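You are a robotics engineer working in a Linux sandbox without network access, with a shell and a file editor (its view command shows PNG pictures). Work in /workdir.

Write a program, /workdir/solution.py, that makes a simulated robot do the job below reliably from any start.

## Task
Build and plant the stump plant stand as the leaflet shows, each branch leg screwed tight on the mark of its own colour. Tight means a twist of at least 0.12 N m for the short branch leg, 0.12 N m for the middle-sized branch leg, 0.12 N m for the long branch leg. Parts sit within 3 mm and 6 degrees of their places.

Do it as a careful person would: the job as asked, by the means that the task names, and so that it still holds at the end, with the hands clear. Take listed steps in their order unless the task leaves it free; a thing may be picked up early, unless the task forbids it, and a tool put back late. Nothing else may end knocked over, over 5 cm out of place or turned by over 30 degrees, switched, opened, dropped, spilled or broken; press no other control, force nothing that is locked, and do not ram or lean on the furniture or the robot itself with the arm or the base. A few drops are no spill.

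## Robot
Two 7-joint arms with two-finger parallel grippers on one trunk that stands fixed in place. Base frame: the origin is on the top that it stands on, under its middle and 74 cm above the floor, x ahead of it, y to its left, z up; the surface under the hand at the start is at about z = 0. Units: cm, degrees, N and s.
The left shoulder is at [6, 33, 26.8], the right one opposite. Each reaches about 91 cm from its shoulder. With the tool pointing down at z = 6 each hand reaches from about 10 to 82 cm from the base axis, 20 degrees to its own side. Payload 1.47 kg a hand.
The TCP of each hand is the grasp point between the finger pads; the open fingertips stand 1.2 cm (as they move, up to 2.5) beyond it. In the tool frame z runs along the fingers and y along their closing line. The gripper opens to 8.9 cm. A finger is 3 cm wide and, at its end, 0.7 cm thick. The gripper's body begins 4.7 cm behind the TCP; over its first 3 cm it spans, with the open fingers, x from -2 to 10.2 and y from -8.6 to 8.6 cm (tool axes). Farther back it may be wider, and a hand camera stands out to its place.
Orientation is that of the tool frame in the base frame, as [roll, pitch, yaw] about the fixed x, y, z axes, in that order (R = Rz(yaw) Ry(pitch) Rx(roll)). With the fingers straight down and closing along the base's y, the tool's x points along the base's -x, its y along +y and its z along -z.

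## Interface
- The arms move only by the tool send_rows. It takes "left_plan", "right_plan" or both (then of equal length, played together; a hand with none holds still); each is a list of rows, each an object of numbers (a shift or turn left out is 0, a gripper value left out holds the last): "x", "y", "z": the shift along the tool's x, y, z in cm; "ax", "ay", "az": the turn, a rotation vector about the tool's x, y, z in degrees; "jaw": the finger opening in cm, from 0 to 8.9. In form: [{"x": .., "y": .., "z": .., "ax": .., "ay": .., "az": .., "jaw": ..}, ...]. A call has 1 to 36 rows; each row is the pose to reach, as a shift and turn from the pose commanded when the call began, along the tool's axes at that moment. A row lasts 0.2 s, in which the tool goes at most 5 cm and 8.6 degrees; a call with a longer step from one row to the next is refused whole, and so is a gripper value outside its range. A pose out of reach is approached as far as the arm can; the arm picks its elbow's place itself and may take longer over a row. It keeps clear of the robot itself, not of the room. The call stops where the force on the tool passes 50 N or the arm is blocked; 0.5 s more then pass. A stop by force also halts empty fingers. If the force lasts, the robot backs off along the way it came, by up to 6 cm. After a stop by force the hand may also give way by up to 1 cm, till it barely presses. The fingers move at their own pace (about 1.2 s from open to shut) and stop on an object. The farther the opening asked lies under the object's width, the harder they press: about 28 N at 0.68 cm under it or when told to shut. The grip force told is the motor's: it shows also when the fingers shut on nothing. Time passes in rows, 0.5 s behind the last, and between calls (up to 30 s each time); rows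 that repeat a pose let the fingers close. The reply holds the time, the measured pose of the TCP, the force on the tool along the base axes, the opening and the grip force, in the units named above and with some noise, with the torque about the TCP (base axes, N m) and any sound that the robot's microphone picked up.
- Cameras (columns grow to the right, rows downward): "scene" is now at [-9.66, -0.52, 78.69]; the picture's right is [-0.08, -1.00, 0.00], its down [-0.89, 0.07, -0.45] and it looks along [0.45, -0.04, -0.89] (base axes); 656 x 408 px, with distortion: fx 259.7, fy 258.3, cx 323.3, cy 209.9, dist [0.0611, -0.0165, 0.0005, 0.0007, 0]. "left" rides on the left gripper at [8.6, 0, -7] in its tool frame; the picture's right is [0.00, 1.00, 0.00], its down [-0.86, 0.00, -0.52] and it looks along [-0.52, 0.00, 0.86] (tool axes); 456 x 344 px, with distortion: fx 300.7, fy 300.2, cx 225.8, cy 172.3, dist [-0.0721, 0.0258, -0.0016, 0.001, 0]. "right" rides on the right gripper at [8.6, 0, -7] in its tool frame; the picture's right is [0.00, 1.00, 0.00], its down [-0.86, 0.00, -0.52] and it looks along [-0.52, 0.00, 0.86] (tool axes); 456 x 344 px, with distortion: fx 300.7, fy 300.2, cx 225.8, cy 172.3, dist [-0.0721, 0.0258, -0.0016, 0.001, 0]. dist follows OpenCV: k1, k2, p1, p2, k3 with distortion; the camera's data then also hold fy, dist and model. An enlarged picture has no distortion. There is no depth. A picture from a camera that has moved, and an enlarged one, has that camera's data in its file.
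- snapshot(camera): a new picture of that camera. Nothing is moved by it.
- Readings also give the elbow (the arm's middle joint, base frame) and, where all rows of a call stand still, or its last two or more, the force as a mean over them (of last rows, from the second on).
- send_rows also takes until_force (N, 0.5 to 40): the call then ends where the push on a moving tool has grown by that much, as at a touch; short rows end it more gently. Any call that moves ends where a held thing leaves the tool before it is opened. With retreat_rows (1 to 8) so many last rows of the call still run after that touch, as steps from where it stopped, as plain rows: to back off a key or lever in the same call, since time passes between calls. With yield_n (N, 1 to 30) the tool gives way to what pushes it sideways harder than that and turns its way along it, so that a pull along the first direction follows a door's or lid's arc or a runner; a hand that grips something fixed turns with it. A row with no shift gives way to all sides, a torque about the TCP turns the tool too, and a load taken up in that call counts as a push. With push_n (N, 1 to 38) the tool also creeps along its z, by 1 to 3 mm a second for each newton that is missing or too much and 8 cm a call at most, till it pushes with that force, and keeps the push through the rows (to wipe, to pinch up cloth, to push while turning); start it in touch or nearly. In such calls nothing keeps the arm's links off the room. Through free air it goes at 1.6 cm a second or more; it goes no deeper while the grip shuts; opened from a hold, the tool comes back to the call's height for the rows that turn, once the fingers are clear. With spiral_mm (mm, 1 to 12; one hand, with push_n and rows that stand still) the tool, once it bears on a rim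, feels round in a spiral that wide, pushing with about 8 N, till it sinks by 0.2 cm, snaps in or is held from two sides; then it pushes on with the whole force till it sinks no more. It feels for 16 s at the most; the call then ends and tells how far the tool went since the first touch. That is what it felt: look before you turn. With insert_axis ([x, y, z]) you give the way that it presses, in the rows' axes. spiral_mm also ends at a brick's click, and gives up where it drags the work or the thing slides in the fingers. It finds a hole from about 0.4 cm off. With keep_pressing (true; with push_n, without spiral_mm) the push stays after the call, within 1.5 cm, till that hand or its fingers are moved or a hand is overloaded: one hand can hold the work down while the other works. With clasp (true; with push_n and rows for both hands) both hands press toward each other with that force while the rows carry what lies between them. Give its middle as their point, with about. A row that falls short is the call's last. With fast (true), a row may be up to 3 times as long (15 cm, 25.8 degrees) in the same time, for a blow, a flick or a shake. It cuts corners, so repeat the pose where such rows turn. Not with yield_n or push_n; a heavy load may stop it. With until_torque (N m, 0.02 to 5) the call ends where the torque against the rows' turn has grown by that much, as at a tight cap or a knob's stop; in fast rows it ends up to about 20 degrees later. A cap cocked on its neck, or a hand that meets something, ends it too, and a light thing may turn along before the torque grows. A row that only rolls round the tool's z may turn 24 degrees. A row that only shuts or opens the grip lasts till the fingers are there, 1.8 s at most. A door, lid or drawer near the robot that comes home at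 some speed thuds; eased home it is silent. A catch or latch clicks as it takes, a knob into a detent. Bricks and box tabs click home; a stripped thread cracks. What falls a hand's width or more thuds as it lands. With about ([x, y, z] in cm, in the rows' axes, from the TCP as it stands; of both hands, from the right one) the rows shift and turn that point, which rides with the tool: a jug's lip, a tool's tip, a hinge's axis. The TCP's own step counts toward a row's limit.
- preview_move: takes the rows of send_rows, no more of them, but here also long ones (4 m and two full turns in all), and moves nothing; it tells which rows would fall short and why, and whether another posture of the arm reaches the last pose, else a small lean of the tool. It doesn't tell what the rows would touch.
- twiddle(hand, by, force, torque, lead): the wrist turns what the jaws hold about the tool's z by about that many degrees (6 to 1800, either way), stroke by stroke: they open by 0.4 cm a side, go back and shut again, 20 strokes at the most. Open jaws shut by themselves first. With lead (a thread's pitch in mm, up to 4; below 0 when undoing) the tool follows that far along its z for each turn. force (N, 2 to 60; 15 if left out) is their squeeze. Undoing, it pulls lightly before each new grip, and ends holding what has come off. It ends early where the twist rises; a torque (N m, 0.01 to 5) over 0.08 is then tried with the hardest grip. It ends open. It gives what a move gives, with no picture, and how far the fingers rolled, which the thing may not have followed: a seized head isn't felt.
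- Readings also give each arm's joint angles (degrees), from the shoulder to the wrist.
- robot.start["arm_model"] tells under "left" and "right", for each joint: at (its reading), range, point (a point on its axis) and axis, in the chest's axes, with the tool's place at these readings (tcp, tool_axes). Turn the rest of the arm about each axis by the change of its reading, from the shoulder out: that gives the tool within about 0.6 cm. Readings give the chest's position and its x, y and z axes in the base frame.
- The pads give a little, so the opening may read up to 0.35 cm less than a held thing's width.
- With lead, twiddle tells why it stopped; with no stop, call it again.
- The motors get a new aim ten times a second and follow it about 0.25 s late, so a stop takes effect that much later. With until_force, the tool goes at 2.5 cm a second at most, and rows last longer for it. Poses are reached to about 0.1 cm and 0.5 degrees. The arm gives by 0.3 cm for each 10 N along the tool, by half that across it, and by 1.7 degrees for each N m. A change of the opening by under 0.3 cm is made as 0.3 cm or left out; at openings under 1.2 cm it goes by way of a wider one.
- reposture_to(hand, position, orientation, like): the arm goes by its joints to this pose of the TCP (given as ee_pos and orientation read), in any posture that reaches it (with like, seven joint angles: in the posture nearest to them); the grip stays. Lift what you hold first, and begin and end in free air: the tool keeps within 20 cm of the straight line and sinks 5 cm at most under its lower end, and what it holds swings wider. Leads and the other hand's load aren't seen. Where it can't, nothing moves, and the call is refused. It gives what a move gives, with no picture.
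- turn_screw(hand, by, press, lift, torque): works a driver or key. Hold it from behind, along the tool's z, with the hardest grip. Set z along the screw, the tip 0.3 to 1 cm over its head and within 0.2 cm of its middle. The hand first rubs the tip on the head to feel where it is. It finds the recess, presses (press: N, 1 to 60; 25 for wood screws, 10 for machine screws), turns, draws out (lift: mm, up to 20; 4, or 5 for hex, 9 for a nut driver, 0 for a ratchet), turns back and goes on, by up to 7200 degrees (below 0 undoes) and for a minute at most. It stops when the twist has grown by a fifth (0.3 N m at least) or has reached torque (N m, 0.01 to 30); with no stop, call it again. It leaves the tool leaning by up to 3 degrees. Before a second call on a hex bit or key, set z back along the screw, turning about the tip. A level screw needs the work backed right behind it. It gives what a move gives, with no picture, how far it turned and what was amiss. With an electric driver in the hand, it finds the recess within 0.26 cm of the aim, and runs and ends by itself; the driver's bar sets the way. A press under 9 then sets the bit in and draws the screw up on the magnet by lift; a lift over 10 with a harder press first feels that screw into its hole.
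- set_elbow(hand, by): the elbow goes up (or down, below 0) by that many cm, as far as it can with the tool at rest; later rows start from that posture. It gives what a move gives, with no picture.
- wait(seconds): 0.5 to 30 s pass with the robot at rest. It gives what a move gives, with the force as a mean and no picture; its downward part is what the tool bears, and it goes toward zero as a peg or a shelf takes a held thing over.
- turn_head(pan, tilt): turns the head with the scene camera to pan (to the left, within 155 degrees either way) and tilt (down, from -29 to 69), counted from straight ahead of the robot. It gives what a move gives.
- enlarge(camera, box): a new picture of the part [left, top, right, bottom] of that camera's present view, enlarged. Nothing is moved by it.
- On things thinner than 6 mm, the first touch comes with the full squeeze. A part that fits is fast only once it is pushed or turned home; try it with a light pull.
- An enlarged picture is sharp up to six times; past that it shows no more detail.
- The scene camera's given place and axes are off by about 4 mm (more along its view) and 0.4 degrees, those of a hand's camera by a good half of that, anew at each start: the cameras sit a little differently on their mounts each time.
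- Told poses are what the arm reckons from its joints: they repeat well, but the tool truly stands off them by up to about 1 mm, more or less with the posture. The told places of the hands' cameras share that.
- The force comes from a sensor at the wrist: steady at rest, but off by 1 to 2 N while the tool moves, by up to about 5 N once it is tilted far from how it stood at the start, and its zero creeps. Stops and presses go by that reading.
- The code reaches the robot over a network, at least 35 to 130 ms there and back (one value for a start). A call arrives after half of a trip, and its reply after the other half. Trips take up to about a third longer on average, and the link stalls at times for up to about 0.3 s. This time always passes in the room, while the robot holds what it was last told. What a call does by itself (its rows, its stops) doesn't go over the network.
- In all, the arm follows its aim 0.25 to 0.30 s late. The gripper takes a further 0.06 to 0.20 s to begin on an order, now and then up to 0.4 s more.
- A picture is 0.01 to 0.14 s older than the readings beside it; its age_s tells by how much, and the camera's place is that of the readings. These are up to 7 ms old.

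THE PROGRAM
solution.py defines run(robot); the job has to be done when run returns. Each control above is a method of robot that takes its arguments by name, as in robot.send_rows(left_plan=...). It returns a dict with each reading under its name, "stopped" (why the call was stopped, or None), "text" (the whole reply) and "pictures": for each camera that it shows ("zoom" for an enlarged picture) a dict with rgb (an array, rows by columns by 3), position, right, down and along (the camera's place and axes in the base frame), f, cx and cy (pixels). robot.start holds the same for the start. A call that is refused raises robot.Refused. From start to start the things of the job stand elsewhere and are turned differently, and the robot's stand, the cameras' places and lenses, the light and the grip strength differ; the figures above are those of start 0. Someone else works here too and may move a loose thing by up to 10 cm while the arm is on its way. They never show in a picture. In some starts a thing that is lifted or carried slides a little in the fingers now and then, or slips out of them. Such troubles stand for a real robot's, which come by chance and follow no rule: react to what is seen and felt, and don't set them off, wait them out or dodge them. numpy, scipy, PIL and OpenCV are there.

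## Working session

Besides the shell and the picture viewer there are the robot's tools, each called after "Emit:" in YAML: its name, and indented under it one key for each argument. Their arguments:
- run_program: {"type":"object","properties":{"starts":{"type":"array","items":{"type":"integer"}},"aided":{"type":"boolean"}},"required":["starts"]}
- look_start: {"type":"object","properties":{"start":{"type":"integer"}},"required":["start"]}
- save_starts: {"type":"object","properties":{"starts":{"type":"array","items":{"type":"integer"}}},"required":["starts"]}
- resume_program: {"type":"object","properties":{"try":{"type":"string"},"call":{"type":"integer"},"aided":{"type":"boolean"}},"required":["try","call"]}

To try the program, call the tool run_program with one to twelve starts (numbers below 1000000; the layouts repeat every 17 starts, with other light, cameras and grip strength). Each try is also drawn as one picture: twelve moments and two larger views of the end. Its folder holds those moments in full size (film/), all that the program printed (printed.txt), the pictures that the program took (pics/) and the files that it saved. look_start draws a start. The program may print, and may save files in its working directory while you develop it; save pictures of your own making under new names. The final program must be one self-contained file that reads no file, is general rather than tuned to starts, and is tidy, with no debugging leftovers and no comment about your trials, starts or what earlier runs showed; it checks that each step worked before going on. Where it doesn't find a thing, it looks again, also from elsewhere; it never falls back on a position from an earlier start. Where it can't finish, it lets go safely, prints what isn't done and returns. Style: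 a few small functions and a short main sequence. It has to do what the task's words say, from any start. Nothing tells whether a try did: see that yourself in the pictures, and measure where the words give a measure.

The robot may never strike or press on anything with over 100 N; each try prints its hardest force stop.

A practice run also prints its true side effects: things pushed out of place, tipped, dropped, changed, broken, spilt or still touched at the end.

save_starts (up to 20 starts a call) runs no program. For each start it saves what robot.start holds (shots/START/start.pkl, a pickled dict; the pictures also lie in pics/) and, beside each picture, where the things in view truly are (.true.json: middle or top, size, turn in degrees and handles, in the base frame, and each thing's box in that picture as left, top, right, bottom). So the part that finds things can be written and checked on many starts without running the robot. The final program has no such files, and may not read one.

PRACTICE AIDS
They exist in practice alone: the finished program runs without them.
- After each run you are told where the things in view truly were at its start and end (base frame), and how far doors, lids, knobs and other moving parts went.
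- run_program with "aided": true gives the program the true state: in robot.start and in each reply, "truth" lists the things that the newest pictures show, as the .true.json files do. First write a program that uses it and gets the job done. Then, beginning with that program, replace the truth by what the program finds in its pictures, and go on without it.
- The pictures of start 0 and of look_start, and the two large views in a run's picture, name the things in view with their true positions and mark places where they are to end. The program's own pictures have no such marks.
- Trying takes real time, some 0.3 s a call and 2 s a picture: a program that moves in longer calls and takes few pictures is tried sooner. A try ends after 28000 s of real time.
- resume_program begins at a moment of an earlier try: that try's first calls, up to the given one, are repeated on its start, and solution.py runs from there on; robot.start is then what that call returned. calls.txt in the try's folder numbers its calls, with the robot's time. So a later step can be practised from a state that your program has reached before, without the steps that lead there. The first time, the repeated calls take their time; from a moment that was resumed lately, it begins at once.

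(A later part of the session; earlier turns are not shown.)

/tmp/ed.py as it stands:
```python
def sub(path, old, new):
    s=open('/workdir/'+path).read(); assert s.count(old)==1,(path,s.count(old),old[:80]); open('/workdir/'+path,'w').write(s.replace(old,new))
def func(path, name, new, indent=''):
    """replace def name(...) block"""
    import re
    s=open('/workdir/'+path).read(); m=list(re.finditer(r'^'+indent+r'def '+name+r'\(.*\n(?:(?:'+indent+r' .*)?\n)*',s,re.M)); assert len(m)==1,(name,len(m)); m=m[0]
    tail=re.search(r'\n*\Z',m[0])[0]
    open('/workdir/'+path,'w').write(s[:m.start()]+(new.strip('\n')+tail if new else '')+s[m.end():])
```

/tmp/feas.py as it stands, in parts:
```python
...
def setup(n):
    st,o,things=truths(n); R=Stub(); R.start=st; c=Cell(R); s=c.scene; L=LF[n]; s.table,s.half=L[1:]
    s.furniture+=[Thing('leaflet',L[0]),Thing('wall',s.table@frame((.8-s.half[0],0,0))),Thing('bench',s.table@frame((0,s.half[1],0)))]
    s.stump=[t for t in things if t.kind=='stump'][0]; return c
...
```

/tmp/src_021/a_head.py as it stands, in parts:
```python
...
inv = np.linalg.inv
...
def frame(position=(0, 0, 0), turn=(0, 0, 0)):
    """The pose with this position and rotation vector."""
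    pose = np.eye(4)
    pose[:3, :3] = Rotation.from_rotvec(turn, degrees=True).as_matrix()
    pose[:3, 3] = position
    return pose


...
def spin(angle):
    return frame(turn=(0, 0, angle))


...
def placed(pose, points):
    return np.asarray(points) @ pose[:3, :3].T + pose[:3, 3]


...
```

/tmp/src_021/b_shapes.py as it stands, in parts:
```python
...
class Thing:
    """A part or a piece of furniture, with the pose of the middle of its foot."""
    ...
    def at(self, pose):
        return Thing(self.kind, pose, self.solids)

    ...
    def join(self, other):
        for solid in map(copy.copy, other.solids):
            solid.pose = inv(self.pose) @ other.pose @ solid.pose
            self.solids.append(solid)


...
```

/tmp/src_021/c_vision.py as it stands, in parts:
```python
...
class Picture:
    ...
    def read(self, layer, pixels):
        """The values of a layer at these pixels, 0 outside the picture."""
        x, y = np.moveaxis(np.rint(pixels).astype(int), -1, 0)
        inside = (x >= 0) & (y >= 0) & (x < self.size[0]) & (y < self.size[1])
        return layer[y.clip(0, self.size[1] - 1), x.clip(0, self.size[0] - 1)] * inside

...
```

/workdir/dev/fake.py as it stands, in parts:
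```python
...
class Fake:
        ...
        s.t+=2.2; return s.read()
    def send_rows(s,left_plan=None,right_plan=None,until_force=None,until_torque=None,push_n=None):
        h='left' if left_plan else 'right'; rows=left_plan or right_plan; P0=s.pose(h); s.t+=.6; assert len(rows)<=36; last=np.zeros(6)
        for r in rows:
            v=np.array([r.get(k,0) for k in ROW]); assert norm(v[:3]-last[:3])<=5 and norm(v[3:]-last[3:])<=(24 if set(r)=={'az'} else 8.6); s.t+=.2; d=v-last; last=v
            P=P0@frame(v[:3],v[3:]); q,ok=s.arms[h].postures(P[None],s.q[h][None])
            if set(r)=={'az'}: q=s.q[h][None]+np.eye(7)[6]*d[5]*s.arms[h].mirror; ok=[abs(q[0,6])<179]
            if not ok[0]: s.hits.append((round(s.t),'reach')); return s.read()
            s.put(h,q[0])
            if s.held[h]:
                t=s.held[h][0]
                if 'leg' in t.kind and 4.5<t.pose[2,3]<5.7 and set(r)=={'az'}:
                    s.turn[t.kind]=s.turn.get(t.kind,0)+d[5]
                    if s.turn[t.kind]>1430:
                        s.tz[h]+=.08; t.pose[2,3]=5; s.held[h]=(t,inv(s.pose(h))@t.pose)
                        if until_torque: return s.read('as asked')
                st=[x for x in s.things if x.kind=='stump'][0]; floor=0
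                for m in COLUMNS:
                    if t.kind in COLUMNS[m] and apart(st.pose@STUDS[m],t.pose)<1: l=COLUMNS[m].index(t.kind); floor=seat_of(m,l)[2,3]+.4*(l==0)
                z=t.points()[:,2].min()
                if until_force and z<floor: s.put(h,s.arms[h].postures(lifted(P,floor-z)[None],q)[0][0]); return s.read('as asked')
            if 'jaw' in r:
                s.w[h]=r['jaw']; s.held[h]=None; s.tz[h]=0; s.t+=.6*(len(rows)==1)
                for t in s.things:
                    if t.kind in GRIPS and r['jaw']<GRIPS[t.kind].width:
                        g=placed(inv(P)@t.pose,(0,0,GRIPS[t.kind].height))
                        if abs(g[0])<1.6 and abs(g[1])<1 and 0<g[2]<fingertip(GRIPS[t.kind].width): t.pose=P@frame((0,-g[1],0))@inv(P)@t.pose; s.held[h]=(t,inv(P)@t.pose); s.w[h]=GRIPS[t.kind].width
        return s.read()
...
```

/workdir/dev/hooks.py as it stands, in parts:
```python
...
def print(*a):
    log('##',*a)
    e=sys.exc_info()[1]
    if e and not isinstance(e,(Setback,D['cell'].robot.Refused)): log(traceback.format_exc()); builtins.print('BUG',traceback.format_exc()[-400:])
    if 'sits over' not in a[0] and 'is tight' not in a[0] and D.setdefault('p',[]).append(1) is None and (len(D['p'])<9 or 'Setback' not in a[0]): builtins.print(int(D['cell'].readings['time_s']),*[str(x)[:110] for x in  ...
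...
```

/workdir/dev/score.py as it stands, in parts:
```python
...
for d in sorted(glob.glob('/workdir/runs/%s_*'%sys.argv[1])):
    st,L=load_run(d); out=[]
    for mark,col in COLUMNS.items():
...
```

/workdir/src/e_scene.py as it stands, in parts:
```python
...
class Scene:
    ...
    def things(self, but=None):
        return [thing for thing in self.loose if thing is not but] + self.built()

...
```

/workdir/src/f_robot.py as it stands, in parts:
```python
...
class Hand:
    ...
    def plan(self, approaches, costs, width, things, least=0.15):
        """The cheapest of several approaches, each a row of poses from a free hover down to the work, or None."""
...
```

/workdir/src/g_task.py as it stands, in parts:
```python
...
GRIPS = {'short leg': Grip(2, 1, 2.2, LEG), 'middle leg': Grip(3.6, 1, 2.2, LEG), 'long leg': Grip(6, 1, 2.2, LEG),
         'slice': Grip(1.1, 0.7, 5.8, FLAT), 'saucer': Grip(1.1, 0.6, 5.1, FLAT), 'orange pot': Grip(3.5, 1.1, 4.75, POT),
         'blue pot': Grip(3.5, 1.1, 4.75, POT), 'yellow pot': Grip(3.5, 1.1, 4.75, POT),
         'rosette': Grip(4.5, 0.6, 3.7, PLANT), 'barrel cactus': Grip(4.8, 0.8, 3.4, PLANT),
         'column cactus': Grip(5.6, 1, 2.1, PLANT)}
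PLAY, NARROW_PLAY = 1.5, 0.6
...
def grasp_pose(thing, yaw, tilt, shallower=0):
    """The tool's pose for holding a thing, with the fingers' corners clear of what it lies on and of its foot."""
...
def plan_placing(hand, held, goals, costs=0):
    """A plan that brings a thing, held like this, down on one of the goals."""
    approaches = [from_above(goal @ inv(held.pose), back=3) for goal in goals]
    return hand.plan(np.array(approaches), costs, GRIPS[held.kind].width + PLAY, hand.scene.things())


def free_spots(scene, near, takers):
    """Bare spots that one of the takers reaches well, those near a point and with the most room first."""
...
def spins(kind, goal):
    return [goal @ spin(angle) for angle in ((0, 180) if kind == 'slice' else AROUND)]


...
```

```bash
cd /workdir && cat > /tmp/feas3.py <<'E'
exec(open('/tmp/feas.py').read().split("if __name__")[0])
c=setup(6); s=c.scene; base=c.hands[1].arm.base; s.stump=None; s.furniture=s.furniture[:1]
z=float(sys.argv[1]); model=Thing('saucer',np.eye(4)); held=model.at(inv(grasp_pose(model,0,0)))
print('z',z,'rows: angle from the base; cols: distance',list(range(11,24,2)))
for ang in (-60,-30,0,30,60,90):
    row=[]
    for dist in range(11,24,2):
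        goal=frame(base+placed(spin(ang),(dist,0,z))); ps=[plan_placing(h,held,spins('saucer',goal)) for h in c.hands]
        row.append('%5s'%('/'.join('%.0f'%p.cost if p else '-' for p in ps)))
    print('%4d'%ang,' '.join(row),flush=True)
E
export OMP_NUM_THREADS=1; python3 /tmp/feas3.py 9.6 > /tmp/a.txt & python3 /tmp/feas3.py 15 > /tmp/b.txt; wait; cat /tmp/a.txt /tmp/b.txt; grep -h " mount " runs/020_start23/log.txt runs/021_start32/log.txt | awk '{printf "%s-%s%s ",$3,substr($4,1,1),$5}'
```

```text
z 9.6 rows: angle from the base; cols: distance [11, 13, 15, 17, 19, 21, 23]
 -60   -/-   -/7   -/5   -/4   -/4   -/1   -/1
 -30   -/-   -/7   -/5   -/5   -/4   -/1   -/1
   0   -/-   2/7   1/5   1/5   1/2   1/1   1/1
  30   -/-   2/7   1/5   1/5   1/2   1/1   1/1
  60   -/-   -/7   2/5   1/5   1/4   1/1   1/1
  90   -/-   -/7   -/5   -/5   1/5   1/1   2/1
z 15.0 rows: angle from the base; cols: distance [11, 13, 15, 17, 19, 21, 23]
 -60   -/-   -/6   -/5   -/1   -/1   -/1   -/1
 -30   -/-   -/3   -/1   -/1   -/1   -/1   -/1
   0   -/-   2/3   1/1   1/1   1/1   1/1   -/1
  30   -/-   2/3   1/2   1/1   1/1   1/1   1/1
  60   -/-   -/3   2/2   1/1   1/1   1/1   1/1
  90   -/-   -/4   -/2   -/1   2/1   1/1   1/1
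right-r0 right-y0 right-y0 right-b0 right-r1 right-y1 left-b1 right-r2 right-y2 right-b2 right-r3 right-y3 right-b3 right-r4 right-y4 right-b4 right-r0 right-y0 right-b0 right-r1 right-y1 left-b1 right-r2 right-y2 right-b2 right-r3 right-y3 right-b3 right-r4 right-y4 right-b4 
```

```bash
cd /workdir && sed -i "s|s.table,s.half=L\[1:\]$|q=round(heading((inv(L[1])@L[0])[:,0])/90); s.table,s.half=L[1]@spin(90*q),np.roll(L[2],q)|" /tmp/feas.py && export OMP_NUM_THREADS=1; python3 /tmp/feas2.py 6 > /tmp/a.txt & python3 /tmp/feas2.py 15 > /tmp/b.txt; wait; cat /tmp/a.txt /tmp/b.txt
```

```text
6 table [ 32. -15.   0.   0.   0. -90.] [60. 41.] stump in table [21. -6.  0.] leaf in table [19. 29.  0.]
22 r0:l2/l2 r1:l1/l2 r4:r2/l3 y0:l1/l1 y1:l1/l1 y4:r2/l3 b0:l1/l1 b1:r1/l1 b4:r2/l2
20.5 r0:l2/l2 r1:l1/l2 r4:r3/l3 y0:l1/l1 y1:l1/l1 y4:r3/l3 b0:l1/l1 b1:r3/l1 b4:r2/l2
19 r0:l2/l2 r1:l4/l3 r4:r3/l3 y0:l2/l1 y1:l4/l3 y4:r3/l3 b0:l2/l1 b1:l3/l2 b4:r2/l2
17.5 r0:l3/l2 r1:--/-- r4:r6/l3 y0:l4/l1 y1:--/-- y4:r3/l3 b0:r6/l1 b1:--/-- b4:r2/l2
15 table [ 32. -15.   0.   0.   0. -90.] [60. 41.] stump in table [18. -5.  0.] leaf in table [19. 31.  0.]
22 r0:l2/l2 r1:l1/l2 r4:l2/l3 y0:l1/l1 y1:l1/l1 y4:l2/l3 b0:l1/l1 b1:l1/l1 b4:r2/l2
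20.5 r0:l2/l2 r1:l1/l2 r4:l2/l3 y0:l1/l1 y1:l1/l1 y4:l2/l3 b0:l1/l1 b1:l1/l1 b4:r2/l2
19 r0:l2/l2 r1:l4/l3 r4:l2/l3 y0:l1/l1 y1:l4/l3 y4:r3/l3 b0:l1/l1 b1:l3/l2 b4:r2/l2
17.5 r0:l2/l2 r1:--/-- r4:l3/l3 y0:l2/l1 y1:--/-- y4:r3/l3 b0:l2/l1 b1:--/-- b4:r2/l2
```

```bash
cd /workdir && python3 - <<'E'
exec(open('/tmp/ed.py').read())
sub('src/g_task.py',"    return hand.plan(np.array(approaches), costs, GRIPS[held.kind].width + PLAY, hand.scene.things())\n\n\ndef free_spots","    return hand.plan(np.array(approaches), costs, GRIPS[held.kind].width + PLAY, hand.scene.things(),\n                     least=0.15 - 0.1 * min(hand.cell.tries, 4))\n\n\ndef free_spots")
sub('dev/fake.py',"until_torque=None,push_n=None)","until_torque=None,push_n=None,spiral_mm=None)")
E
dev/build.sh dev && export OMP_NUM_THREADS=1 && (python3 dev/fake.py 15 > /tmp/f4.txt 2>&1 & python3 dev/fake.py 6 > /tmp/f6.txt 2>&1; wait); for f in /tmp/f4.txt /tmp/f6.txt; do tail -n 6 $f | cut -c1-200; done; rm -rf /tmp/src_026; cp -r src /tmp/src_026
```

```text
1990 solution.py
== 15
830 The stand is built and planted.
real 91 cpu 91
hits []
== 6
804 The stand is built and planted.
real 73 cpu 73
hits []
```

Emit:
run_program:
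  starts: [34,35,36,37,38,39,40,41,43,46,47,48]
  aided: true

```text
start 34: the program ran to its end; ended at 1911 s after 1093 calls; force stops 0; side effects: none; picture: runs/026_start34/film.png
truly, at the start (base frame, cm): stump foot middle [30.9, -17.6, 2.9], turned 38.0 degrees; log slice middle [13.6, 9.3, 1.0], turned 37.0 degrees; pot saucer middle [42.2, -27.9, 0.8], turned -34.0 degrees; orange thumb pot middle [65.6, -31.0, 2.1], turned 32.0 degrees; log slice middle [6.8, -10.2, 1.0], turned 103.0 degrees; pot saucer middle [50.2, -36.5, 0.8], turned -17.0 degrees; blue thumb pot middle [53.6, -28.2, 2.1], turned -59.0 degrees; barrel cactus middle [41.9, -44.9, 3.2], turned -132.0 degrees; log slice middle [21.5, -2.3, 1.0], turned 143.0 degrees; pot saucer middle [69.4, -16.0, 0.8], turned -72.0 degrees; yellow thumb pot middle [61.6, -39.6, 2.1], turned 119.0 degrees; column cactus middle [50.7, -46.3, 4.0], turned 58.0 degrees; short branch leg middle [24.6, 2.6, 1.1], turned -139.0 degrees; middle-sized branch leg middle [21.8, 14.7, 1.1], turned -20.0 degrees; long branch leg middle [25.7, 9.7, 5.9], turned -39.0 degrees; plant stand leaflet middle [52.5, 6.3, 13.3], turned -43.0 degrees
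truly, at the end (base frame, cm): stump foot middle [30.3, -17.6, 2.9], turned 35.0 degrees; log slice middle [32.4, -13.1, 11.6], turned -27.0 degrees; pot saucer middle [33.3, -21.7, 10.4], turned -157.0 degrees; orange thumb pot middle [33.4, -21.8, 12.2], turned 103.0 degrees; rosette succulent middle [33.4, -21.7, 13.6], turned -126.0 degrees; log slice middle [25.3, -18.1, 14.2], turned -84.0 degrees; pot saucer middle [32.4, -13.1, 13.0], turned 94.0 degrees; blue thumb pot middle [32.4, -13.1, 14.8], turned 7.0 degrees; barrel cactus middle [32.4, -13.1, 16.5], turned -81.0 degrees; log slice middle [33.2, -21.7, 9.0], turned 34.0 degrees; pot saucer middle [25.4, -18.2, 15.6], turned -137.0 degrees; yellow thumb pot middle [25.3, -18.1, 17.4], turned 156.0 degrees; column cactus middle [25.3, -18.2, 19.9], turned 109.0 degrees; long branch leg middle [25.3, -18.1, 9.7], turned 34.0 degrees
191 Setback: the short leg slipped out of the fingers.
665 Setback: the middle leg did not find its seat.
691 Setback: the middle leg did not find its seat.
715 Setback: the middle leg did not find its seat.
894 Setback: no hand can get at the middle leg.
942 Setback: no hand can get at the middle leg.
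1394 Setback: the slice does not sit in its place.
1445 Setback: no hand can get at the slice.
1911 The stand is built and planted.
real 3874 cpu 517

start 35: the program ran to its end; ended at 978 s after 637 calls; force stops 0; side effects: none; picture: runs/026_start35/film.png
truly, at the start (base frame, cm): stump foot middle [35.4, -17.3, 2.9], turned -22.0 degrees; log slice middle [27.9, 2.8, 1.0], turned -10.0 degrees; pot saucer middle [46.7, -1.2, 0.8], turned 66.0 degrees; orange thumb pot middle [56.5, -31.3, 2.1], turned -128.0 degrees; rosette succulent middle [54.5, -24.0, 2.9], turned 57.0 degrees; log slice middle [8.3, -19.6, 1.0], turned 111.0 degrees; pot saucer middle [65.0, -23.4, 0.8], turned 174.0 degrees; blue thumb pot middle [53.8, -52.3, 2.1], turned -86.0 degrees; barrel cactus middle [48.1, -32.5, 3.2], turned 165.0 degrees; log slice middle [15.8, 13.1, 1.0], turned 69.0 degrees; pot saucer middle [76.5, -31.9, 0.8], turned -138.0 degrees; yellow thumb pot middle [66.4, -38.2, 2.1], turned -78.0 degrees; column cactus middle [57.8, -15.3, 4.0], turned -28.0 degrees; short branch leg middle [40.3, 3.6, 2.3], turned -143.0 degrees; middle-sized branch leg middle [37.7, 16.0, 1.1], turned -152.0 degrees; long branch leg middle [31.0, 14.2, 5.9], turned -45.0 degrees
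truly, at the end (base frame, cm): stump foot middle [35.2, -17.0, 2.9], turned -22.0 degrees; log slice middle [32.2, -13.1, 14.2], turned -143.0 degrees; pot saucer middle [33.3, -21.7, 10.4], turned 26.0 degrees; orange thumb pot middle [33.2, -21.5, 12.2], turned -16.0 degrees; rosette succulent middle [33.2, -21.6, 13.6], turned 64.0 degrees; log slice middle [40.2, -16.4, 11.6], turned 97.0 degrees; pot saucer middle [40.1, -16.4, 13.0], turned 107.0 degrees; blue thumb pot middle [40.1, -16.3, 14.8], turned -4.0 degrees; barrel cactus middle [40.1, -16.3, 16.5], turned -174.0 degrees; log slice middle [33.4, -21.6, 9.0], turned -23.0 degrees; pot saucer middle [32.2, -13.0, 15.6], turned -176.0 degrees; yellow thumb pot middle [32.1, -12.9, 17.4], turned -41.0 degrees; column cactus middle [32.1, -13.0, 19.9], turned -5.0 degrees; short branch leg middle [33.3, -21.7, 7.1], turned -4.0 degrees; middle-sized branch leg middle [40.2, -16.4, 8.4], turned 31.0 degrees; long branch leg middle [32.2, -13.1, 9.7], turned -52.0 degrees
977 The stand is built and planted.
real 1851 cpu 102

start 36: the program ran to its end; ended at 1594 s after 963 calls; force stops 0; side effects: none; picture: runs/026_start36/film.png
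truly, at the start (base frame, cm): stump foot middle [28.1, -27.1, 2.9], turned -129.0 degrees; log slice middle [10.0, -21.2, 1.0], turned -138.0 degrees; pot saucer middle [39.3, -13.8, 0.8], turned -44.0 degrees; orange thumb pot middle [49.2, -26.2, 2.1], turned 116.0 degrees; rosette succulent middle [51.9, -53.3, 2.9], turned 3.0 degrees; log slice middle [3.0, -11.3, 1.0], turned 38.0 degrees; pot saucer middle [44.5, -34.2, 0.8], turned -79.0 degrees; blue thumb pot middle [47.7, -16.5, 2.1], turned 50.0 degrees; barrel cactus middle [29.5, -47.7, 3.2], turned -11.0 degrees; log slice middle [22.7, -3.9, 1.0], turned -9.0 degrees; pot saucer middle [52.6, -41.5, 0.8], turned -130.0 degrees; yellow thumb pot middle [64.6, -27.5, 2.1], turned -10.0 degrees; column cactus middle [75.1, -31.2, 4.0], turned -153.0 degrees; short branch leg middle [36.7, -7.2, 1.1], turned 142.0 degrees; middle-sized branch leg middle [13.3, 10.3, 1.1], turned -150.0 degrees; long branch leg middle [24.8, 7.5, 5.9], turned -42.0 degrees
truly, at the end (base frame, cm): stump foot middle [28.1, -27.2, 2.9], turned -129.0 degrees; log slice middle [32.8, -25.4, 14.2], turned 111.0 degrees; pot saucer middle [27.4, -32.2, 13.0], turned -69.0 degrees; orange thumb pot middle [24.4, -24.0, 12.2], turned 153.0 degrees; rosette succulent middle [24.3, -24.0, 13.6], turned 54.0 degrees; log slice middle [27.4, -32.1, 11.6], turned 172.0 degrees; pot saucer middle [32.9, -25.4, 15.6], turned 3.0 degrees; blue thumb pot middle [27.6, -32.1, 14.8], turned -43.0 degrees; barrel cactus middle [27.5, -32.1, 16.5], turned 10.0 degrees; log slice middle [24.3, -24.0, 9.0], turned 51.0 degrees; pot saucer middle [24.3, -24.0, 10.4], turned 177.0 degrees; yellow thumb pot middle [32.9, -25.4, 17.4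], turned -4.0 degrees; column cactus middle [32.9, -25.3, 19.9], turned -146.0 degrees; short branch leg middle [24.2, -24.0, 7.1], turned -89.0 degrees; middle-sized branch leg middle [27.3, -32.1, 8.4], turned 94.0 degrees; long branch leg middle [32.8, -25.4, 9.7], turned -49.0 degrees
651 Setback: the middle leg keeps getting away.
1355 Setback: the blue pot does not sit in its place.
1594 The stand is built and planted.
real 3103 cpu 313

start 37: the program ran to its end; ended at 2334 s after 1336 calls; force stops 0; side effects: none; picture: runs/026_start37/film.png
truly, at the start (base frame, cm): stump foot middle [37.0, -22.6, 2.9], turned 34.0 degrees; log slice middle [25.7, -7.4, 1.0], turned 36.0 degrees; pot saucer middle [66.4, -27.3, 0.8], turned -98.0 degrees; orange thumb pot middle [79.2, -27.9, 2.1], turned -45.0 degrees; rosette succulent middle [60.4, -21.8, 2.9], turned -22.0 degrees; log slice middle [16.9, 0.8, 1.0], turned -39.0 degrees; pot saucer middle [56.3, -28.9, 0.8], turned 123.0 degrees; blue thumb pot middle [46.1, -7.5, 2.1], turned -169.0 degrees; barrel cactus middle [73.2, -35.3, 3.2], turned -159.0 degrees; log slice middle [25.0, 7.7, 1.0], turned -74.0 degrees; pot saucer middle [52.6, -45.7, 0.8], turned 155.0 degrees; yellow thumb pot middle [78.3, -18.2, 2.1], turned 24.0 degrees; column cactus middle [55.7, -10.6, 4.0], turned 174.0 degrees; short branch leg middle [40.3, 3.6, 2.3], turned -174.0 degrees; middle-sized branch leg middle [35.4, 19.6, 1.1], turned -172.0 degrees; long branch leg middle [31.0, 14.2, 5.9], turned -45.0 degrees
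truly, at the end (base frame, cm): stump foot middle [36.8, -22.4, 2.9], turned 32.0 degrees; log slice middle [31.8, -22.6, 14.2], turned -92.0 degrees; pot saucer middle [31.8, -22.6, 15.6], turned -111.0 degrees; orange thumb pot middle [39.5, -26.8, 12.2], turned 76.0 degrees; rosette succulent middle [39.6, -26.7, 13.6], turned -20.0 degrees; log slice middle [39.2, -18.0, 11.6], turned -28.0 degrees; pot saucer middle [39.4, -26.7, 10.4], turned 69.0 degrees; blue thumb pot middle [39.1, -18.0, 14.8], turned 147.0 degrees; barrel cactus middle [39.2, -18.0, 16.5], turned -127.0 degrees; log slice middle [39.4, -26.7, 9.0], turned -149.0 degrees; pot saucer middle [39.2, -18.0, 13.0], turned -46.0 degrees; yellow thumb pot middle [31.9, -22.7, 17.4], turned 180.0 degrees; column cactus middle [31.8, -22.7, 19.9], turned 178.0 degrees; middle-sized branch leg middle [39.2, -18.0, 8.4], turned 172.0 degrees; long branch leg middle [31.8, -22.6, 9.7], turned -64.0 degrees
298 Setback: the middle leg slipped out of the fingers.
305 Setback: the middle leg keeps getting away.
305 Setback: the middle leg keeps getting away.
783 Setback: the slice slipped out of the fingers.
1106 Setback: the fingers did not get down to the yellow pot.
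1157 Setback: the fingers did not get down to the yellow pot.
1192 Setback: no hand can get at the yellow pot.
1253 Setback: the fingers did not get down to the yellow pot.
2333 The stand is built and planted.
real 4602 cpu 664

start 38: the program ran to its end; ended at 983 s after 671 calls; force stops 0; side effects: none; picture: runs/026_start38/film.png
truly, at the start (base frame, cm): stump foot middle [44.4, -1.5, 2.9], turned 0.0 degrees; log slice middle [27.7, -1.4, 1.0], turned 27.0 degrees; pot saucer middle [50.0, -15.2, 0.8], turned 12.0 degrees; orange thumb pot middle [78.2, 6.1, 2.1], turned -8.0 degrees; rosette succulent middle [57.8, 11.8, 2.9], turned -173.0 degrees; log slice middle [11.3, -9.0, 1.0], turned -43.0 degrees; pot saucer middle [71.6, -6.2, 0.8], turned -18.0 degrees; blue thumb pot middle [64.9, 16.1, 2.1], turned -30.0 degrees; barrel cactus middle [74.7, 25.6, 3.2], turned -18.0 degrees; log slice middle [8.7, 20.1, 1.0], turned -95.0 degrees; pot saucer middle [80.0, -10.5, 0.8], turned -23.0 degrees; yellow thumb pot middle [59.1, -2.5, 2.1], turned -2.0 degrees; column cactus middle [65.7, 7.0, 4.0], turned -171.0 degrees; short branch leg middle [15.6, 10.9, 1.1], turned 120.0 degrees; middle-sized branch leg middle [43.5, 10.3, 1.1], turned -45.0 degrees; long branch leg middle [23.8, 14.3, 5.9], turned -4.0 degrees
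truly, at the end (base frame, cm): stump foot middle [44.3, -1.6, 2.9], turned 0.0 degrees; log slice middle [48.6, 0.9, 11.6], turned 122.0 degrees; pot saucer middle [39.9, 0.9, 15.6], turned 177.0 degrees; orange thumb pot middle [44.4, -6.7, 12.2], turned -2.0 degrees; rosette succulent middle [44.4, -6.7, 13.6], turned 157.0 degrees; log slice middle [39.9, 0.9, 14.2], turned 60.0 degrees; pot saucer middle [44.3, -6.7, 10.4], turned -33.0 degrees; blue thumb pot middle [48.5, 0.8, 14.8], turned -60.0 degrees; barrel cactus middle [48.6, 0.8, 16.5], turned -48.0 degrees; log slice middle [44.3, -6.6, 9.0], turned 180.0 degrees; pot saucer middle [48.7, 0.9, 13.0], turned -39.0 degrees; yellow thumb pot middle [39.9, 0.9, 17.4], turned -60.0 degrees; column cactus middle [39.9, 0.8, 19.9], turned 174.0 degrees; middle-sized branch leg middle [48.6, 0.9, 8.4], turned 136.0 degrees; long branch leg middle [39.9, 0.9, 9.7], turned -30.0 degrees
815 Setback: the yellow pot does not sit in its place.
983 The stand is built and planted.
real 1867 cpu 121

start 39: the program ran to its end; ended at 940 s after 649 calls; force stops 0; side effects: none; picture: runs/026_start39/film.png
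truly, at the start (base frame, cm): stump foot middle [27.3, -11.8, 2.9], turned -93.0 degrees; log slice middle [34.8, 5.1, 1.0], turned 6.0 degrees; pot saucer middle [27.7, -28.9, 0.8], turned 15.0 degrees; orange thumb pot middle [54.8, -41.6, 2.1], turned 70.0 degrees; rosette succulent middle [42.4, -15.5, 2.9], turned -64.0 degrees; log slice middle [22.9, 22.5, 1.0], turned 17.0 degrees; pot saucer middle [24.8, -39.8, 0.8], turned -132.0 degrees; blue thumb pot middle [46.2, -43.4, 2.1], turned 159.0 degrees; log slice middle [34.6, 19.0, 1.0], turned -40.0 degrees; pot saucer middle [37.7, -31.0, 0.8], turned -78.0 degrees; yellow thumb pot middle [43.6, -23.0, 2.1], turned 123.0 degrees; column cactus middle [41.6, -5.2, 4.0], turned 16.0 degrees; short branch leg middle [32.6, 27.1, 1.1], turned 172.0 degrees; middle-sized branch leg middle [21.0, 13.8, 1.1], turned -154.0 degrees; long branch leg middle [45.6, 23.7, 5.9], turned -86.0 degrees; plant stand leaflet middle [61.6, -6.8, 13.3], turned -90.0 degrees
truly, at the end (base frame, cm): stump foot middle [27.2, -11.5, 2.9], turned -94.0 degrees; log slice middle [22.2, -11.1, 9.0], turned -95.0 degrees; pot saucer middle [30.1, -7.4, 15.6], turned 85.0 degrees; orange thumb pot middle [22.2, -11.1, 12.2], turned 80.0 degrees; rosette succulent middle [22.3, -11.1, 13.6], turned -38.0 degrees; log slice middle [29.4, -16.0, 11.6], turned 25.0 degrees; pot saucer middle [22.2, -11.1, 10.4], turned -2.0 degrees; blue thumb pot middle [29.4, -16.0, 14.8], turned 169.0 degrees; barrel cactus middle [29.4, -15.9, 16.5], turned 98.0 degrees; log slice middle [30.1, -7.4, 14.2], turned -34.0 degrees; pot saucer middle [29.4, -16.0, 13.0], turned -83.0 degrees; yellow thumb pot middle [30.0, -7.4, 17.4], turned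 163.0 degrees; column cactus middle [30.0, -7.4, 19.9], turned 26.0 degrees; short branch leg middle [22.2, -11.2, 7.1], turned -177.0 degrees; long branch leg middle [30.0, -7.4, 9.7], turned -129.0 degrees
940 The stand is built and planted.
real 1736 cpu 86

start 40: the program ran to its end; ended at 1021 s after 656 calls; force stops 0; side effects: none; picture: runs/026_start40/film.png
truly, at the start (base frame, cm): stump foot middle [26.0, -36.2, 2.9], turned -89.0 degrees; log slice middle [16.9, -17.6, 1.0], turned 71.0 degrees; pot saucer middle [53.9, -62.2, 0.8], turned -51.0 degrees; orange thumb pot middle [37.1, -60.0, 2.1], turned -134.0 degrees; rosette succulent middle [44.6, -49.1, 2.9], turned 119.0 degrees; log slice middle [21.2, 1.3, 1.0], turned 67.0 degrees; pot saucer middle [22.6, -62.8, 0.8], turned -89.0 degrees; blue thumb pot middle [16.7, -54.1, 2.1], turned 3.0 degrees; barrel cactus middle [41.0, -40.5, 3.2], turned 78.0 degrees; log slice middle [36.0, -13.4, 1.0], turned -84.0 degrees; pot saucer middle [32.7, -70.6, 0.8], turned 90.0 degrees; yellow thumb pot middle [5.8, -51.0, 2.1], turned 73.0 degrees; column cactus middle [45.7, -30.7, 4.0], turned -96.0 degrees; short branch leg middle [27.4, -16.5, 1.1], turned 84.0 degrees; middle-sized branch leg middle [39.2, -4.9, 1.1], turned -166.0 degrees; long branch leg middle [46.9, -6.7, 5.9], turned -89.0 degrees
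truly, at the end (base frame, cm): stump foot middle [25.8, -36.1, 2.9], turned -89.0 degrees; log slice middle [28.4, -40.4, 11.6], turned 31.0 degrees; pot saucer middle [20.8, -36.2, 10.4], turned -66.0 degrees; orange thumb pot middle [20.8, -36.2, 12.2], turned 137.0 degrees; rosette succulent middle [20.8, -36.1, 13.6], turned 164.0 degrees; log slice middle [20.9, -36.2, 9.0], turned 91.0 degrees; pot saucer middle [28.5, -40.3, 13.0], turned -29.0 degrees; blue thumb pot middle [28.5, -40.3, 14.8], turned 34.0 degrees; barrel cactus middle [28.6, -40.3, 16.5], turned 64.0 degrees; log slice middle [28.3, -31.7, 14.2], turned -29.0 degrees; pot saucer middle [28.4, -31.7, 15.6], turned -120.0 degrees; yellow thumb pot middle [28.4, -31.6, 17.4], turned -92.0 degrees; column cactus middle [28.3, -31.6, 19.9], turned -96.0 degrees; middle-sized branch leg middle [28.4, -40.4, 8.4], turned 48.0 degrees; long branch leg middle [28.3, -31.7, 9.7], turned 137.0 degrees
1020 The stand is built and planted.
real 1956 cpu 97

start 41: the program ran to its end; ended at 1110 s after 703 calls; force stops 0; side effects: none; picture: runs/026_start41/film.png
truly, at the start (base frame, cm): stump foot middle [27.9, -21.1, 2.9], turned -132.0 degrees; log slice middle [18.0, -5.8, 1.0], turned -25.0 degrees; pot saucer middle [41.3, -48.6, 0.8], turned -2.0 degrees; orange thumb pot middle [67.1, -16.5, 2.1], turned -158.0 degrees; rosette succulent middle [74.9, -22.3, 2.9], turned 1.0 degrees; log slice middle [16.3, 10.0, 1.0], turned 140.0 degrees; pot saucer middle [62.9, -34.1, 0.8], turned -113.0 degrees; blue thumb pot middle [34.5, -39.0, 2.1], turned -30.0 degrees; barrel cactus middle [49.0, -17.0, 3.2], turned 148.0 degrees; log slice middle [8.7, -16.0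, 1.0], turned -56.0 degrees; pot saucer middle [44.3, -34.2, 0.8], turned -94.0 degrees; yellow thumb pot middle [56.7, -27.1, 2.1], turned 89.0 degrees; column cactus middle [53.3, -37.8, 4.0], turned -113.0 degrees; short branch leg middle [41.0, -11.1, 1.1], turned 71.0 degrees; middle-sized branch leg middle [36.9, -0.5, 1.1], turned 163.0 degrees; long branch leg middle [23.1, 16.6, 5.9], turned -44.0 degrees
truly, at the end (base frame, cm): stump foot middle [27.8, -21.3, 2.9], turned -132.0 degrees; log slice middle [26.7, -26.2, 11.6], turned 167.0 degrees; pot saucer middle [24.1, -18.0, 10.4], turned 167.0 degrees; orange thumb pot middle [24.1, -18.0, 12.2], turned -154.0 degrees; rosette succulent middle [24.0, -17.9, 13.6], turned 34.0 degrees; log slice middle [24.1, -18.0, 9.0], turned -129.0 degrees; pot saucer middle [26.8, -26.3, 13.0], turned -110.0 degrees; blue thumb pot middle [26.8, -26.1, 14.8], turned -42.0 degrees; barrel cactus middle [26.8, -26.2, 16.5], turned 151.0 degrees; log slice middle [32.5, -19.8, 14.2], turned 107.0 degrees; pot saucer middle [32.5, -19.7, 15.6], turned -90.0 degrees; yellow thumb pot middle [32.6, -19.7, 17.4], turned 107.0 degrees; column cactus middle [32.6, -19.7, 19.9], turned -80.0 degrees; short branch leg middle [24.0, -18.0, 7.1], turned -25.0 degrees; middle-sized branch leg middle [26.7, -26.2, 8.4], turned -122.0 degrees; long branch leg middle [32.5, -19.8, 9.7], turned -85.0 degrees
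509 Setback: the slice slipped out of the fingers.
537 Setback: the fingers missed the slice.
595 Setback: no hand can get at the slice.
653 Setback: no hand can get at the slice.
673 Setback: no hand can get at the slice.
750 Setback: the right arm has no clear way.
750 Setback: the right arm has no clear way.
750 Setback: the right arm has no clear way.
1110 The stand is built and planted.
real 2272 cpu 239

start 43: the program ran to its end; ended at 997 s after 658 calls; force stops 0; side effects: none; picture: runs/026_start43/film.png
truly, at the start (base frame, cm): stump foot middle [35.8, -20.8, 2.9], turned -53.0 degrees; log slice middle [20.0, -14.1, 1.0], turned 47.0 degrees; pot saucer middle [44.5, -37.1, 0.8], turned -53.0 degrees; orange thumb pot middle [55.2, -13.2, 2.1], turned -145.0 degrees; rosette succulent middle [52.5, -33.5, 2.9], turned -11.0 degrees; log slice middle [10.3, -8.5, 1.0], turned 85.0 degrees; pot saucer middle [47.8, -9.1, 0.8], turned 86.0 degrees; blue thumb pot middle [78.6, -24.8, 2.1], turned -22.0 degrees; barrel cactus middle [53.4, -41.9, 3.2], turned 54.0 degrees; log slice middle [39.4, 27.9, 1.0], turned 159.0 degrees; pot saucer middle [68.9, -33.6, 0.8], turned -34.0 degrees; yellow thumb pot middle [57.5, -25.5, 2.1], turned -172.0 degrees; column cactus middle [59.8, -39.1, 4.0], turned -129.0 degrees; short branch leg middle [11.6, 2.2, 1.1], turned -20.0 degrees; middle-sized branch leg middle [17.8, 8.6, 1.1], turned -119.0 degrees; long branch leg middle [33.2, 5.8, 5.9], turned -46.0 degrees
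truly, at the end (base frame, cm): stump foot middle [35.8, -20.7, 2.9], turned -53.0 degrees; log slice middle [31.8, -23.6, 9.0], turned -56.0 degrees; pot saucer middle [40.4, -22.7, 13.0], turned -16.0 degrees; orange thumb pot middle [31.7, -23.6, 12.2], turned -105.0 degrees; rosette succulent middle [31.8, -23.7, 13.6], turned 11.0 degrees; log slice middle [35.2, -15.7, 14.2], turned -172.0 degrees; pot saucer middle [31.7, -23.6, 10.4], turned 62.0 degrees; blue thumb pot middle [40.4, -22.6, 14.8], turned -51.0 degrees; barrel cactus middle [40.5, -22.6, 16.5], turned 75.0 degrees; log slice middle [40.4, -22.7, 11.6], turned 64.0 degrees; pot saucer middle [35.2, -15.7, 15.6], turned 84.0 degrees; yellow thumb pot middle [35.2, -15.6, 17.4], turned -150.0 degrees; column cactus middle [35.3, -15.6, 19.9], turned -93.0 degrees; middle-sized branch leg middle [40.4, -22.7, 8.4], turned -43.0 degrees; long branch leg middle [35.2, -15.7, 9.7], turned -70.0 degrees
724 Setback: the orange pot does not sit in its place.
997 The stand is built and planted.
real 1921 cpu 147

start 46: the program ran to its end; ended at 1221 s after 778 calls; force stops 0; side effects: none; picture: runs/026_start46/film.png
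truly, at the start (base frame, cm): stump foot middle [43.8, 4.7, 2.9], turned 90.0 degrees; log slice middle [30.6, -12.3, 1.0], turned 93.0 degrees; pot saucer middle [75.4, -21.1, 0.8], turned -56.0 degrees; orange thumb pot middle [82.6, 7.5, 2.1], turned -173.0 degrees; rosette succulent middle [56.5, 11.1, 2.9], turned 6.0 degrees; log slice middle [18.9, -8.5, 1.0], turned -126.0 degrees; pot saucer middle [72.2, 24.3, 0.8], turned -114.0 degrees; blue thumb pot middle [73.1, -1.2, 2.1], turned 32.0 degrees; barrel cactus middle [69.2, 7.1, 3.2], turned -4.0 degrees; log slice middle [7.1, 20.3, 1.0], turned -103.0 degrees; pot saucer middle [55.1, -18.7, 0.8], turned -135.0 degrees; yellow thumb pot middle [68.4, 14.0, 2.1], turned -85.0 degrees; column cactus middle [52.0, -10.8, 4.0], turned 33.0 degrees; short branch leg middle [45.7, 19.4, 1.1], turned 114.0 degrees; middle-sized branch leg middle [9.7, 12.6, 1.1], turned 148.0 degrees; long branch leg middle [18.3, 17.1, 5.9], turned -18.0 degrees
truly, at the end (base frame, cm): stump foot middle [43.7, 4.8, 2.9], turned 89.0 degrees; log slice middle [41.2, 0.5, 14.2], turned 148.0 degrees; pot saucer middle [41.3, 0.6, 15.6], turned 33.0 degrees; orange thumb pot middle [48.6, 4.9, 12.2], turned 91.0 degrees; rosette succulent middle [48.7, 5.0, 13.6], turned -8.0 degrees; log slice middle [48.7, 4.8, 9.0], turned -90.0 degrees; pot saucer middle [41.2, 9.3, 13.0], turned -86.0 degrees; blue thumb pot middle [41.2, 9.4, 14.8], turned 84.0 degrees; barrel cactus middle [41.3, 9.5, 16.5], turned -20.0 degrees; log slice middle [41.2, 9.2, 11.6], turned 28.0 degrees; pot saucer middle [48.8, 4.9, 10.4], turned 165.0 degrees; yellow thumb pot middle [41.3, 0.6, 17.4], turned -117.0 degrees; column cactus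 middle [41.3, 0.6, 19.9], turned 33.0 degrees; short branch leg middle [48.7, 4.8, 7.1], turned -36.0 degrees; long branch leg middle [41.2, 0.5, 9.7], turned -48.0 degrees
843 Setback: the orange pot does not sit in its place.
967 Setback: the blue pot does not sit in its place.
1014 Setback: the blue pot does not sit in its place.
1221 The stand is built and planted.
real 2345 cpu 184

start 47: the program ran to its end; ended at 1061 s after 708 calls; force stops 0; side effects: none; picture: runs/026_start47/film.png
truly, at the start (base frame, cm): stump foot middle [42.2, -7.9, 2.9], turned 20.0 degrees; log slice middle [10.3, 8.9, 1.0], turned -172.0 degrees; pot saucer middle [63.1, -17.7, 0.8], turned -9.0 degrees; orange thumb pot middle [84.9, -1.5, 2.1], turned -22.0 degrees; rosette succulent middle [77.8, -4.6, 2.9], turned 172.0 degrees; log slice middle [9.0, -11.8, 1.0], turned -24.0 degrees; pot saucer middle [61.3, -9.9, 0.8], turned -176.0 degrees; blue thumb pot middle [44.6, 17.5, 2.1], turned -98.0 degrees; barrel cactus middle [63.1, 12.4, 3.2], turned 9.0 degrees; log slice middle [21.0, 3.6, 1.0], turned -10.0 degrees; pot saucer middle [73.8, 26.9, 0.8], turned 118.0 degrees; yellow thumb pot middle [69.5, -0.8, 2.1], turned -57.0 degrees; column cactus middle [58.7, 1.2, 4.0], turned -106.0 degrees; short branch leg middle [39.3, 10.7, 1.1], turned -81.0 degrees; middle-sized branch leg middle [22.8, -4.5, 1.1], turned 26.0 degrees; long branch leg middle [19.6, 16.6, 5.9], turned -4.0 degrees
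truly, at the end (base frame, cm): stump foot middle [42.0, -8.0, 2.9], turned 17.0 degrees; log slice middle [45.3, -4.3, 11.6], turned 138.0 degrees; pot saucer middle [45.4, -4.4, 13.0], turned -52.0 degrees; orange thumb pot middle [43.5, -12.7, 12.2], turned -99.0 degrees; rosette succulent middle [43.6, -12.8, 13.6], turned 175.0 degrees; log slice middle [43.4, -12.8, 9.0], turned 16.0 degrees; pot saucer middle [43.4, -12.8, 10.4], turned 172.0 degrees; blue thumb pot middle [45.3, -4.3, 14.8], turned -50.0 degrees; barrel cactus middle [45.3, -4.3, 16.5], turned -18.0 degrees; log slice middle [37.1, -6.9, 14.2], turned 78.0 degrees; pot saucer middle [37.1, -7.0, 15.6], turned 30.0 degrees; yellow thumb pot middle [37.0, -7.1, 17.4], turned -39.0 degrees; column cactus middle [37.0, -7.1, 19.9], turned -133.0 degrees; short branch leg middle [43.4, -12.8, 7.1], turned 78.0 degrees; middle-sized branch leg middle [45.4, -4.3, 8.4], turned 20.0 degrees; long branch leg middle [37.1, -6.9, 9.7], turned -41.0 degrees
628 Setback: the saucer did not find its seat.
640 Setback: the saucer did not find its seat.
648 Setback: the saucer did not find its seat.
1060 The stand is built and planted.
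real 1995 cpu 94

start 48: the program ran to its end; ended at 1162 s after 720 calls; force stops 0; side effects: none; picture: runs/026_start48/film.png
truly, at the start (base frame, cm): stump foot middle [32.4, -22.6, 2.9], turned 56.0 degrees; log slice middle [28.5, -3.9, 1.0], turned 38.0 degrees; pot saucer middle [41.7, -35.9, 0.8], turned 104.0 degrees; orange thumb pot middle [69.3, -34.5, 2.1], turned 5.0 degrees; rosette succulent middle [50.5, -44.6, 2.9], turned -3.0 degrees; log slice middle [10.8, -16.8, 1.0], turned 77.0 degrees; pot saucer middle [75.4, -13.3, 0.8], turned 22.0 degrees; blue thumb pot middle [52.8, -28.2, 2.1], turned -51.0 degrees; barrel cactus middle [56.6, -21.1, 3.2], turned 25.0 degrees; log slice middle [23.3, 11.1, 1.0], turned 141.0 degrees; pot saucer middle [64.2, -41.2, 0.8], turned -163.0 degrees; yellow thumb pot middle [51.6, -13.3, 2.1], turned 153.0 degrees; column cactus middle [40.8, -2.2, 4.0], turned 111.0 degrees; short branch leg middle [34.4, 20.0, 1.1], turned -141.0 degrees; middle-sized branch leg middle [16.8, 3.0, 1.1], turned 58.0 degrees; long branch leg middle [31.0, 14.2, 5.9], turned -45.0 degrees
truly, at the end (base frame, cm): stump foot middle [32.0, -22.7, 2.9], turned 53.0 degrees; log slice middle [36.0, -25.7, 9.0], turned -128.0 degrees; pot saucer middle [36.1, -25.6, 10.4], turned 54.0 degrees; orange thumb pot middle [36.1, -25.6, 12.2], turned 73.0 degrees; rosette succulent middle [36.2, -25.6, 13.6], turned 11.0 degrees; log slice middle [32.6, -17.7, 11.6], turned -9.0 degrees; pot saucer middle [27.5, -24.6, 15.6], turned 26.0 degrees; blue thumb pot middle [32.8, -17.5, 14.8], turned -53.0 degrees; barrel cactus middle [32.8, -17.5, 16.5], turned 50.0 degrees; log slice middle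 [27.4, -24.6, 14.2], turned 114.0 degrees; pot saucer middle [32.7, -17.6, 13.0], turned -20.0 degrees; yellow thumb pot middle [27.5, -24.6, 17.4], turned 146.0 degrees; column cactus middle [27.5, -24.7, 19.9], turned 90.0 degrees; short branch leg middle [36.0, -25.6, 7.1], turned -67.0 degrees; middle-sized branch leg middle [32.6, -17.7, 8.4], turned 8.0 degrees; long branch leg middle [27.4, -24.6, 9.7], turned -75.0 degrees
87 Setback: the fingers missed the short leg.
941 Setback: the orange pot does not sit in its place.
1161 The stand is built and planted.
real 2172 cpu 117
```

```bash
cd /workdir; sed -i 's/st,L=load_run(d); out/st,L=load_run(d.split("\/")[-1]); out/' dev/score.py; python3 dev/score.py 026; echo; for s in 34 36 37 41; do echo "== $s"; grep "## Setback\|## The .* out of\|STOP" runs/026_start$s/log.txt | grep -v STOP | sed 's/## Setback: //; s/  */ /g' | tr '\n' ';' | cut -c1-1100; echo; done
```

```text
34 sau 0.10 pot 0.22>0.22 pl 0.20 y1 | sau 0.00 pot 0.00>0.00 pl 0.00 y2 | sau 0.14 pot 0.00>0.00 pl 0.10 y1
35 sau 0.14 pot 0.22>0.22 pl 0.20 y1 | sau 0.10 pot 0.14>0.14 pl 0.14 y1 | sau 0.10 pot 0.14>0.22 pl 0.14 y1
36 sau 0.00 pot 0.10>0.10 pl 0.00 y0 | sau 0.10 pot 0.10>0.20 pl 0.10 y1 | sau 0.10 pot 0.10>0.10 pl 0.14 y0
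37 sau 0.00 pot 0.14>0.14 pl 0.20 y1 | sau 0.00 pot 0.10>0.10 pl 0.00 y0 | sau 0.00 pot 0.10>0.14 pl 0.10 y4
38 sau 0.10 pot 0.00>0.14 pl 0.14 y0 | sau 0.10 pot 0.14>0.14 pl 0.10 y2 | sau 0.00 pot 0.00>0.00 pl 0.10 y0
39 sau 0.00 pot 0.00>0.00 pl 0.10 y1 | sau 0.00 pot 0.00>0.00 pl 0.10 y1 | sau 0.00 pot 0.10>0.10 pl 0.10 y0
40 sau 0.10 pot 0.10>0.10 pl 0.14 y0 | sau 0.14 pot 0.14>0.14 pl 0.22 y0 | sau 0.10 pot 0.14>0.14 pl 0.10 y0
41 sau 0.00 pot 0.10>0.00 pl 0.14 y3 | sau 0.14 pot 0.14>0.14 pl 0.10 y1 | sau 0.10 pot 0.14>0.14 pl 0.14 y1
43 sau 0.10 pot 0.14>0.10 pl 0.10 y3 | sau 0.00 pot 0.10>0.10 pl 0.14 y3 | sau 0.00 pot 0.00>0.10 pl 0.14 y1
46 sau 0.14 pot 0.14>0.14 pl 0.20 y1 | sau 0.10 pot 0.20>0.20 pl 0.32 y1 | sau 0.14 pot 0.14>0.14 pl 0.14 y1
47 sau 0.00 pot 0.10>0.14 pl 0.20 y1 | sau 0.14 pot 0.10>0.00 pl 0.00 y1 | sau 0.10 pot 0.14>0.22 pl 0.22 y1
48 sau 0.14 pot 0.14>0.14 pl 0.22 y1 | sau 0.14 pot 0.22>0.28 pl 0.28 y2 | sau 0.10 pot 0.10>0.10 pl 0.14 y1
slice [0.   0.1  0.14]; saucer [0.1  0.14 0.14]; pot0 [0.1  0.17 0.22]; pot [0.14 0.22 0.28]; potrel [0.1  0.2  0.22]; plant [0.14 0.22 0.32]; plantrel [0.1  0.14 0.14]; yaw [1.  2.5 4. ]; 
== 34
 191.4 the short leg slipped out of the fingers.; 665.6 the middle leg did not find its seat.; 691.1 the middle leg did not find its seat.; 715.4 the middle leg did not find its seat.; 894.6 no hand can get at the middle leg.; 942.0 no hand can get at the middle leg.;1394.3 the slice does not sit in its place.;1445.4 no hand can get at the slice.;1494.3 no hand can get at the slice.;

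== 36
 651.9 the middle leg keeps getting away.;1355.6 the blue pot does not sit in its place.;

== 37
 298.9 the middle leg slipped out of the fingers.; 305.0 the middle leg keeps getting away.; 305.0 the middle leg keeps getting away.; 783.5 the slice slipped out of the fingers.;1106.7 the fingers did not get down to the yellow pot.;1157.0 the fingers did not get down to the yellow pot.;1192.6 no hand can get at the yellow pot.;1253.7 the fingers did not get down to the yellow pot.;1298.5 no hand can get at the yellow pot.;1391.8 the fingers did not get down to the yellow pot.;1456.8 no hand can get at the yellow pot.;1541.7 the fingers did not get down to the yellow pot.;1601.6 no hand can get at the yellow pot.;1722.7 the fingers did not get down to the yellow pot.;1913.0 no hand can get at the yellow pot.;

== 41
 509.5 the slice slipped out of the fingers.; 537.7 the fingers missed the slice.; 595.1 no hand can get at the slice.; 653.6 no hand can get at the slice.; 673.9 no hand can get at the slice.; 750.4 the right arm has no clear way.; 750.4 the right arm has no clear way.; 750.4 the right arm has no clear way.; 750.4 the right arm has no clear way.; 750.4 the right arm has no clear way.; 750.4 the right arm has no clear way.; 750.4 the right arm has no clear way.; 750.4 the right arm has no clear way.; 750.4 the right arm has no clear way.; 750.4 the right arm has no clear way.; 750.4 the right arm has no clear way.; 750.4 the right arm has no clear way.; 750.4 the right arm has no clear way.; 750.4 the right arm has no clear way.; 750.4 the right arm has no clear way.;
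```

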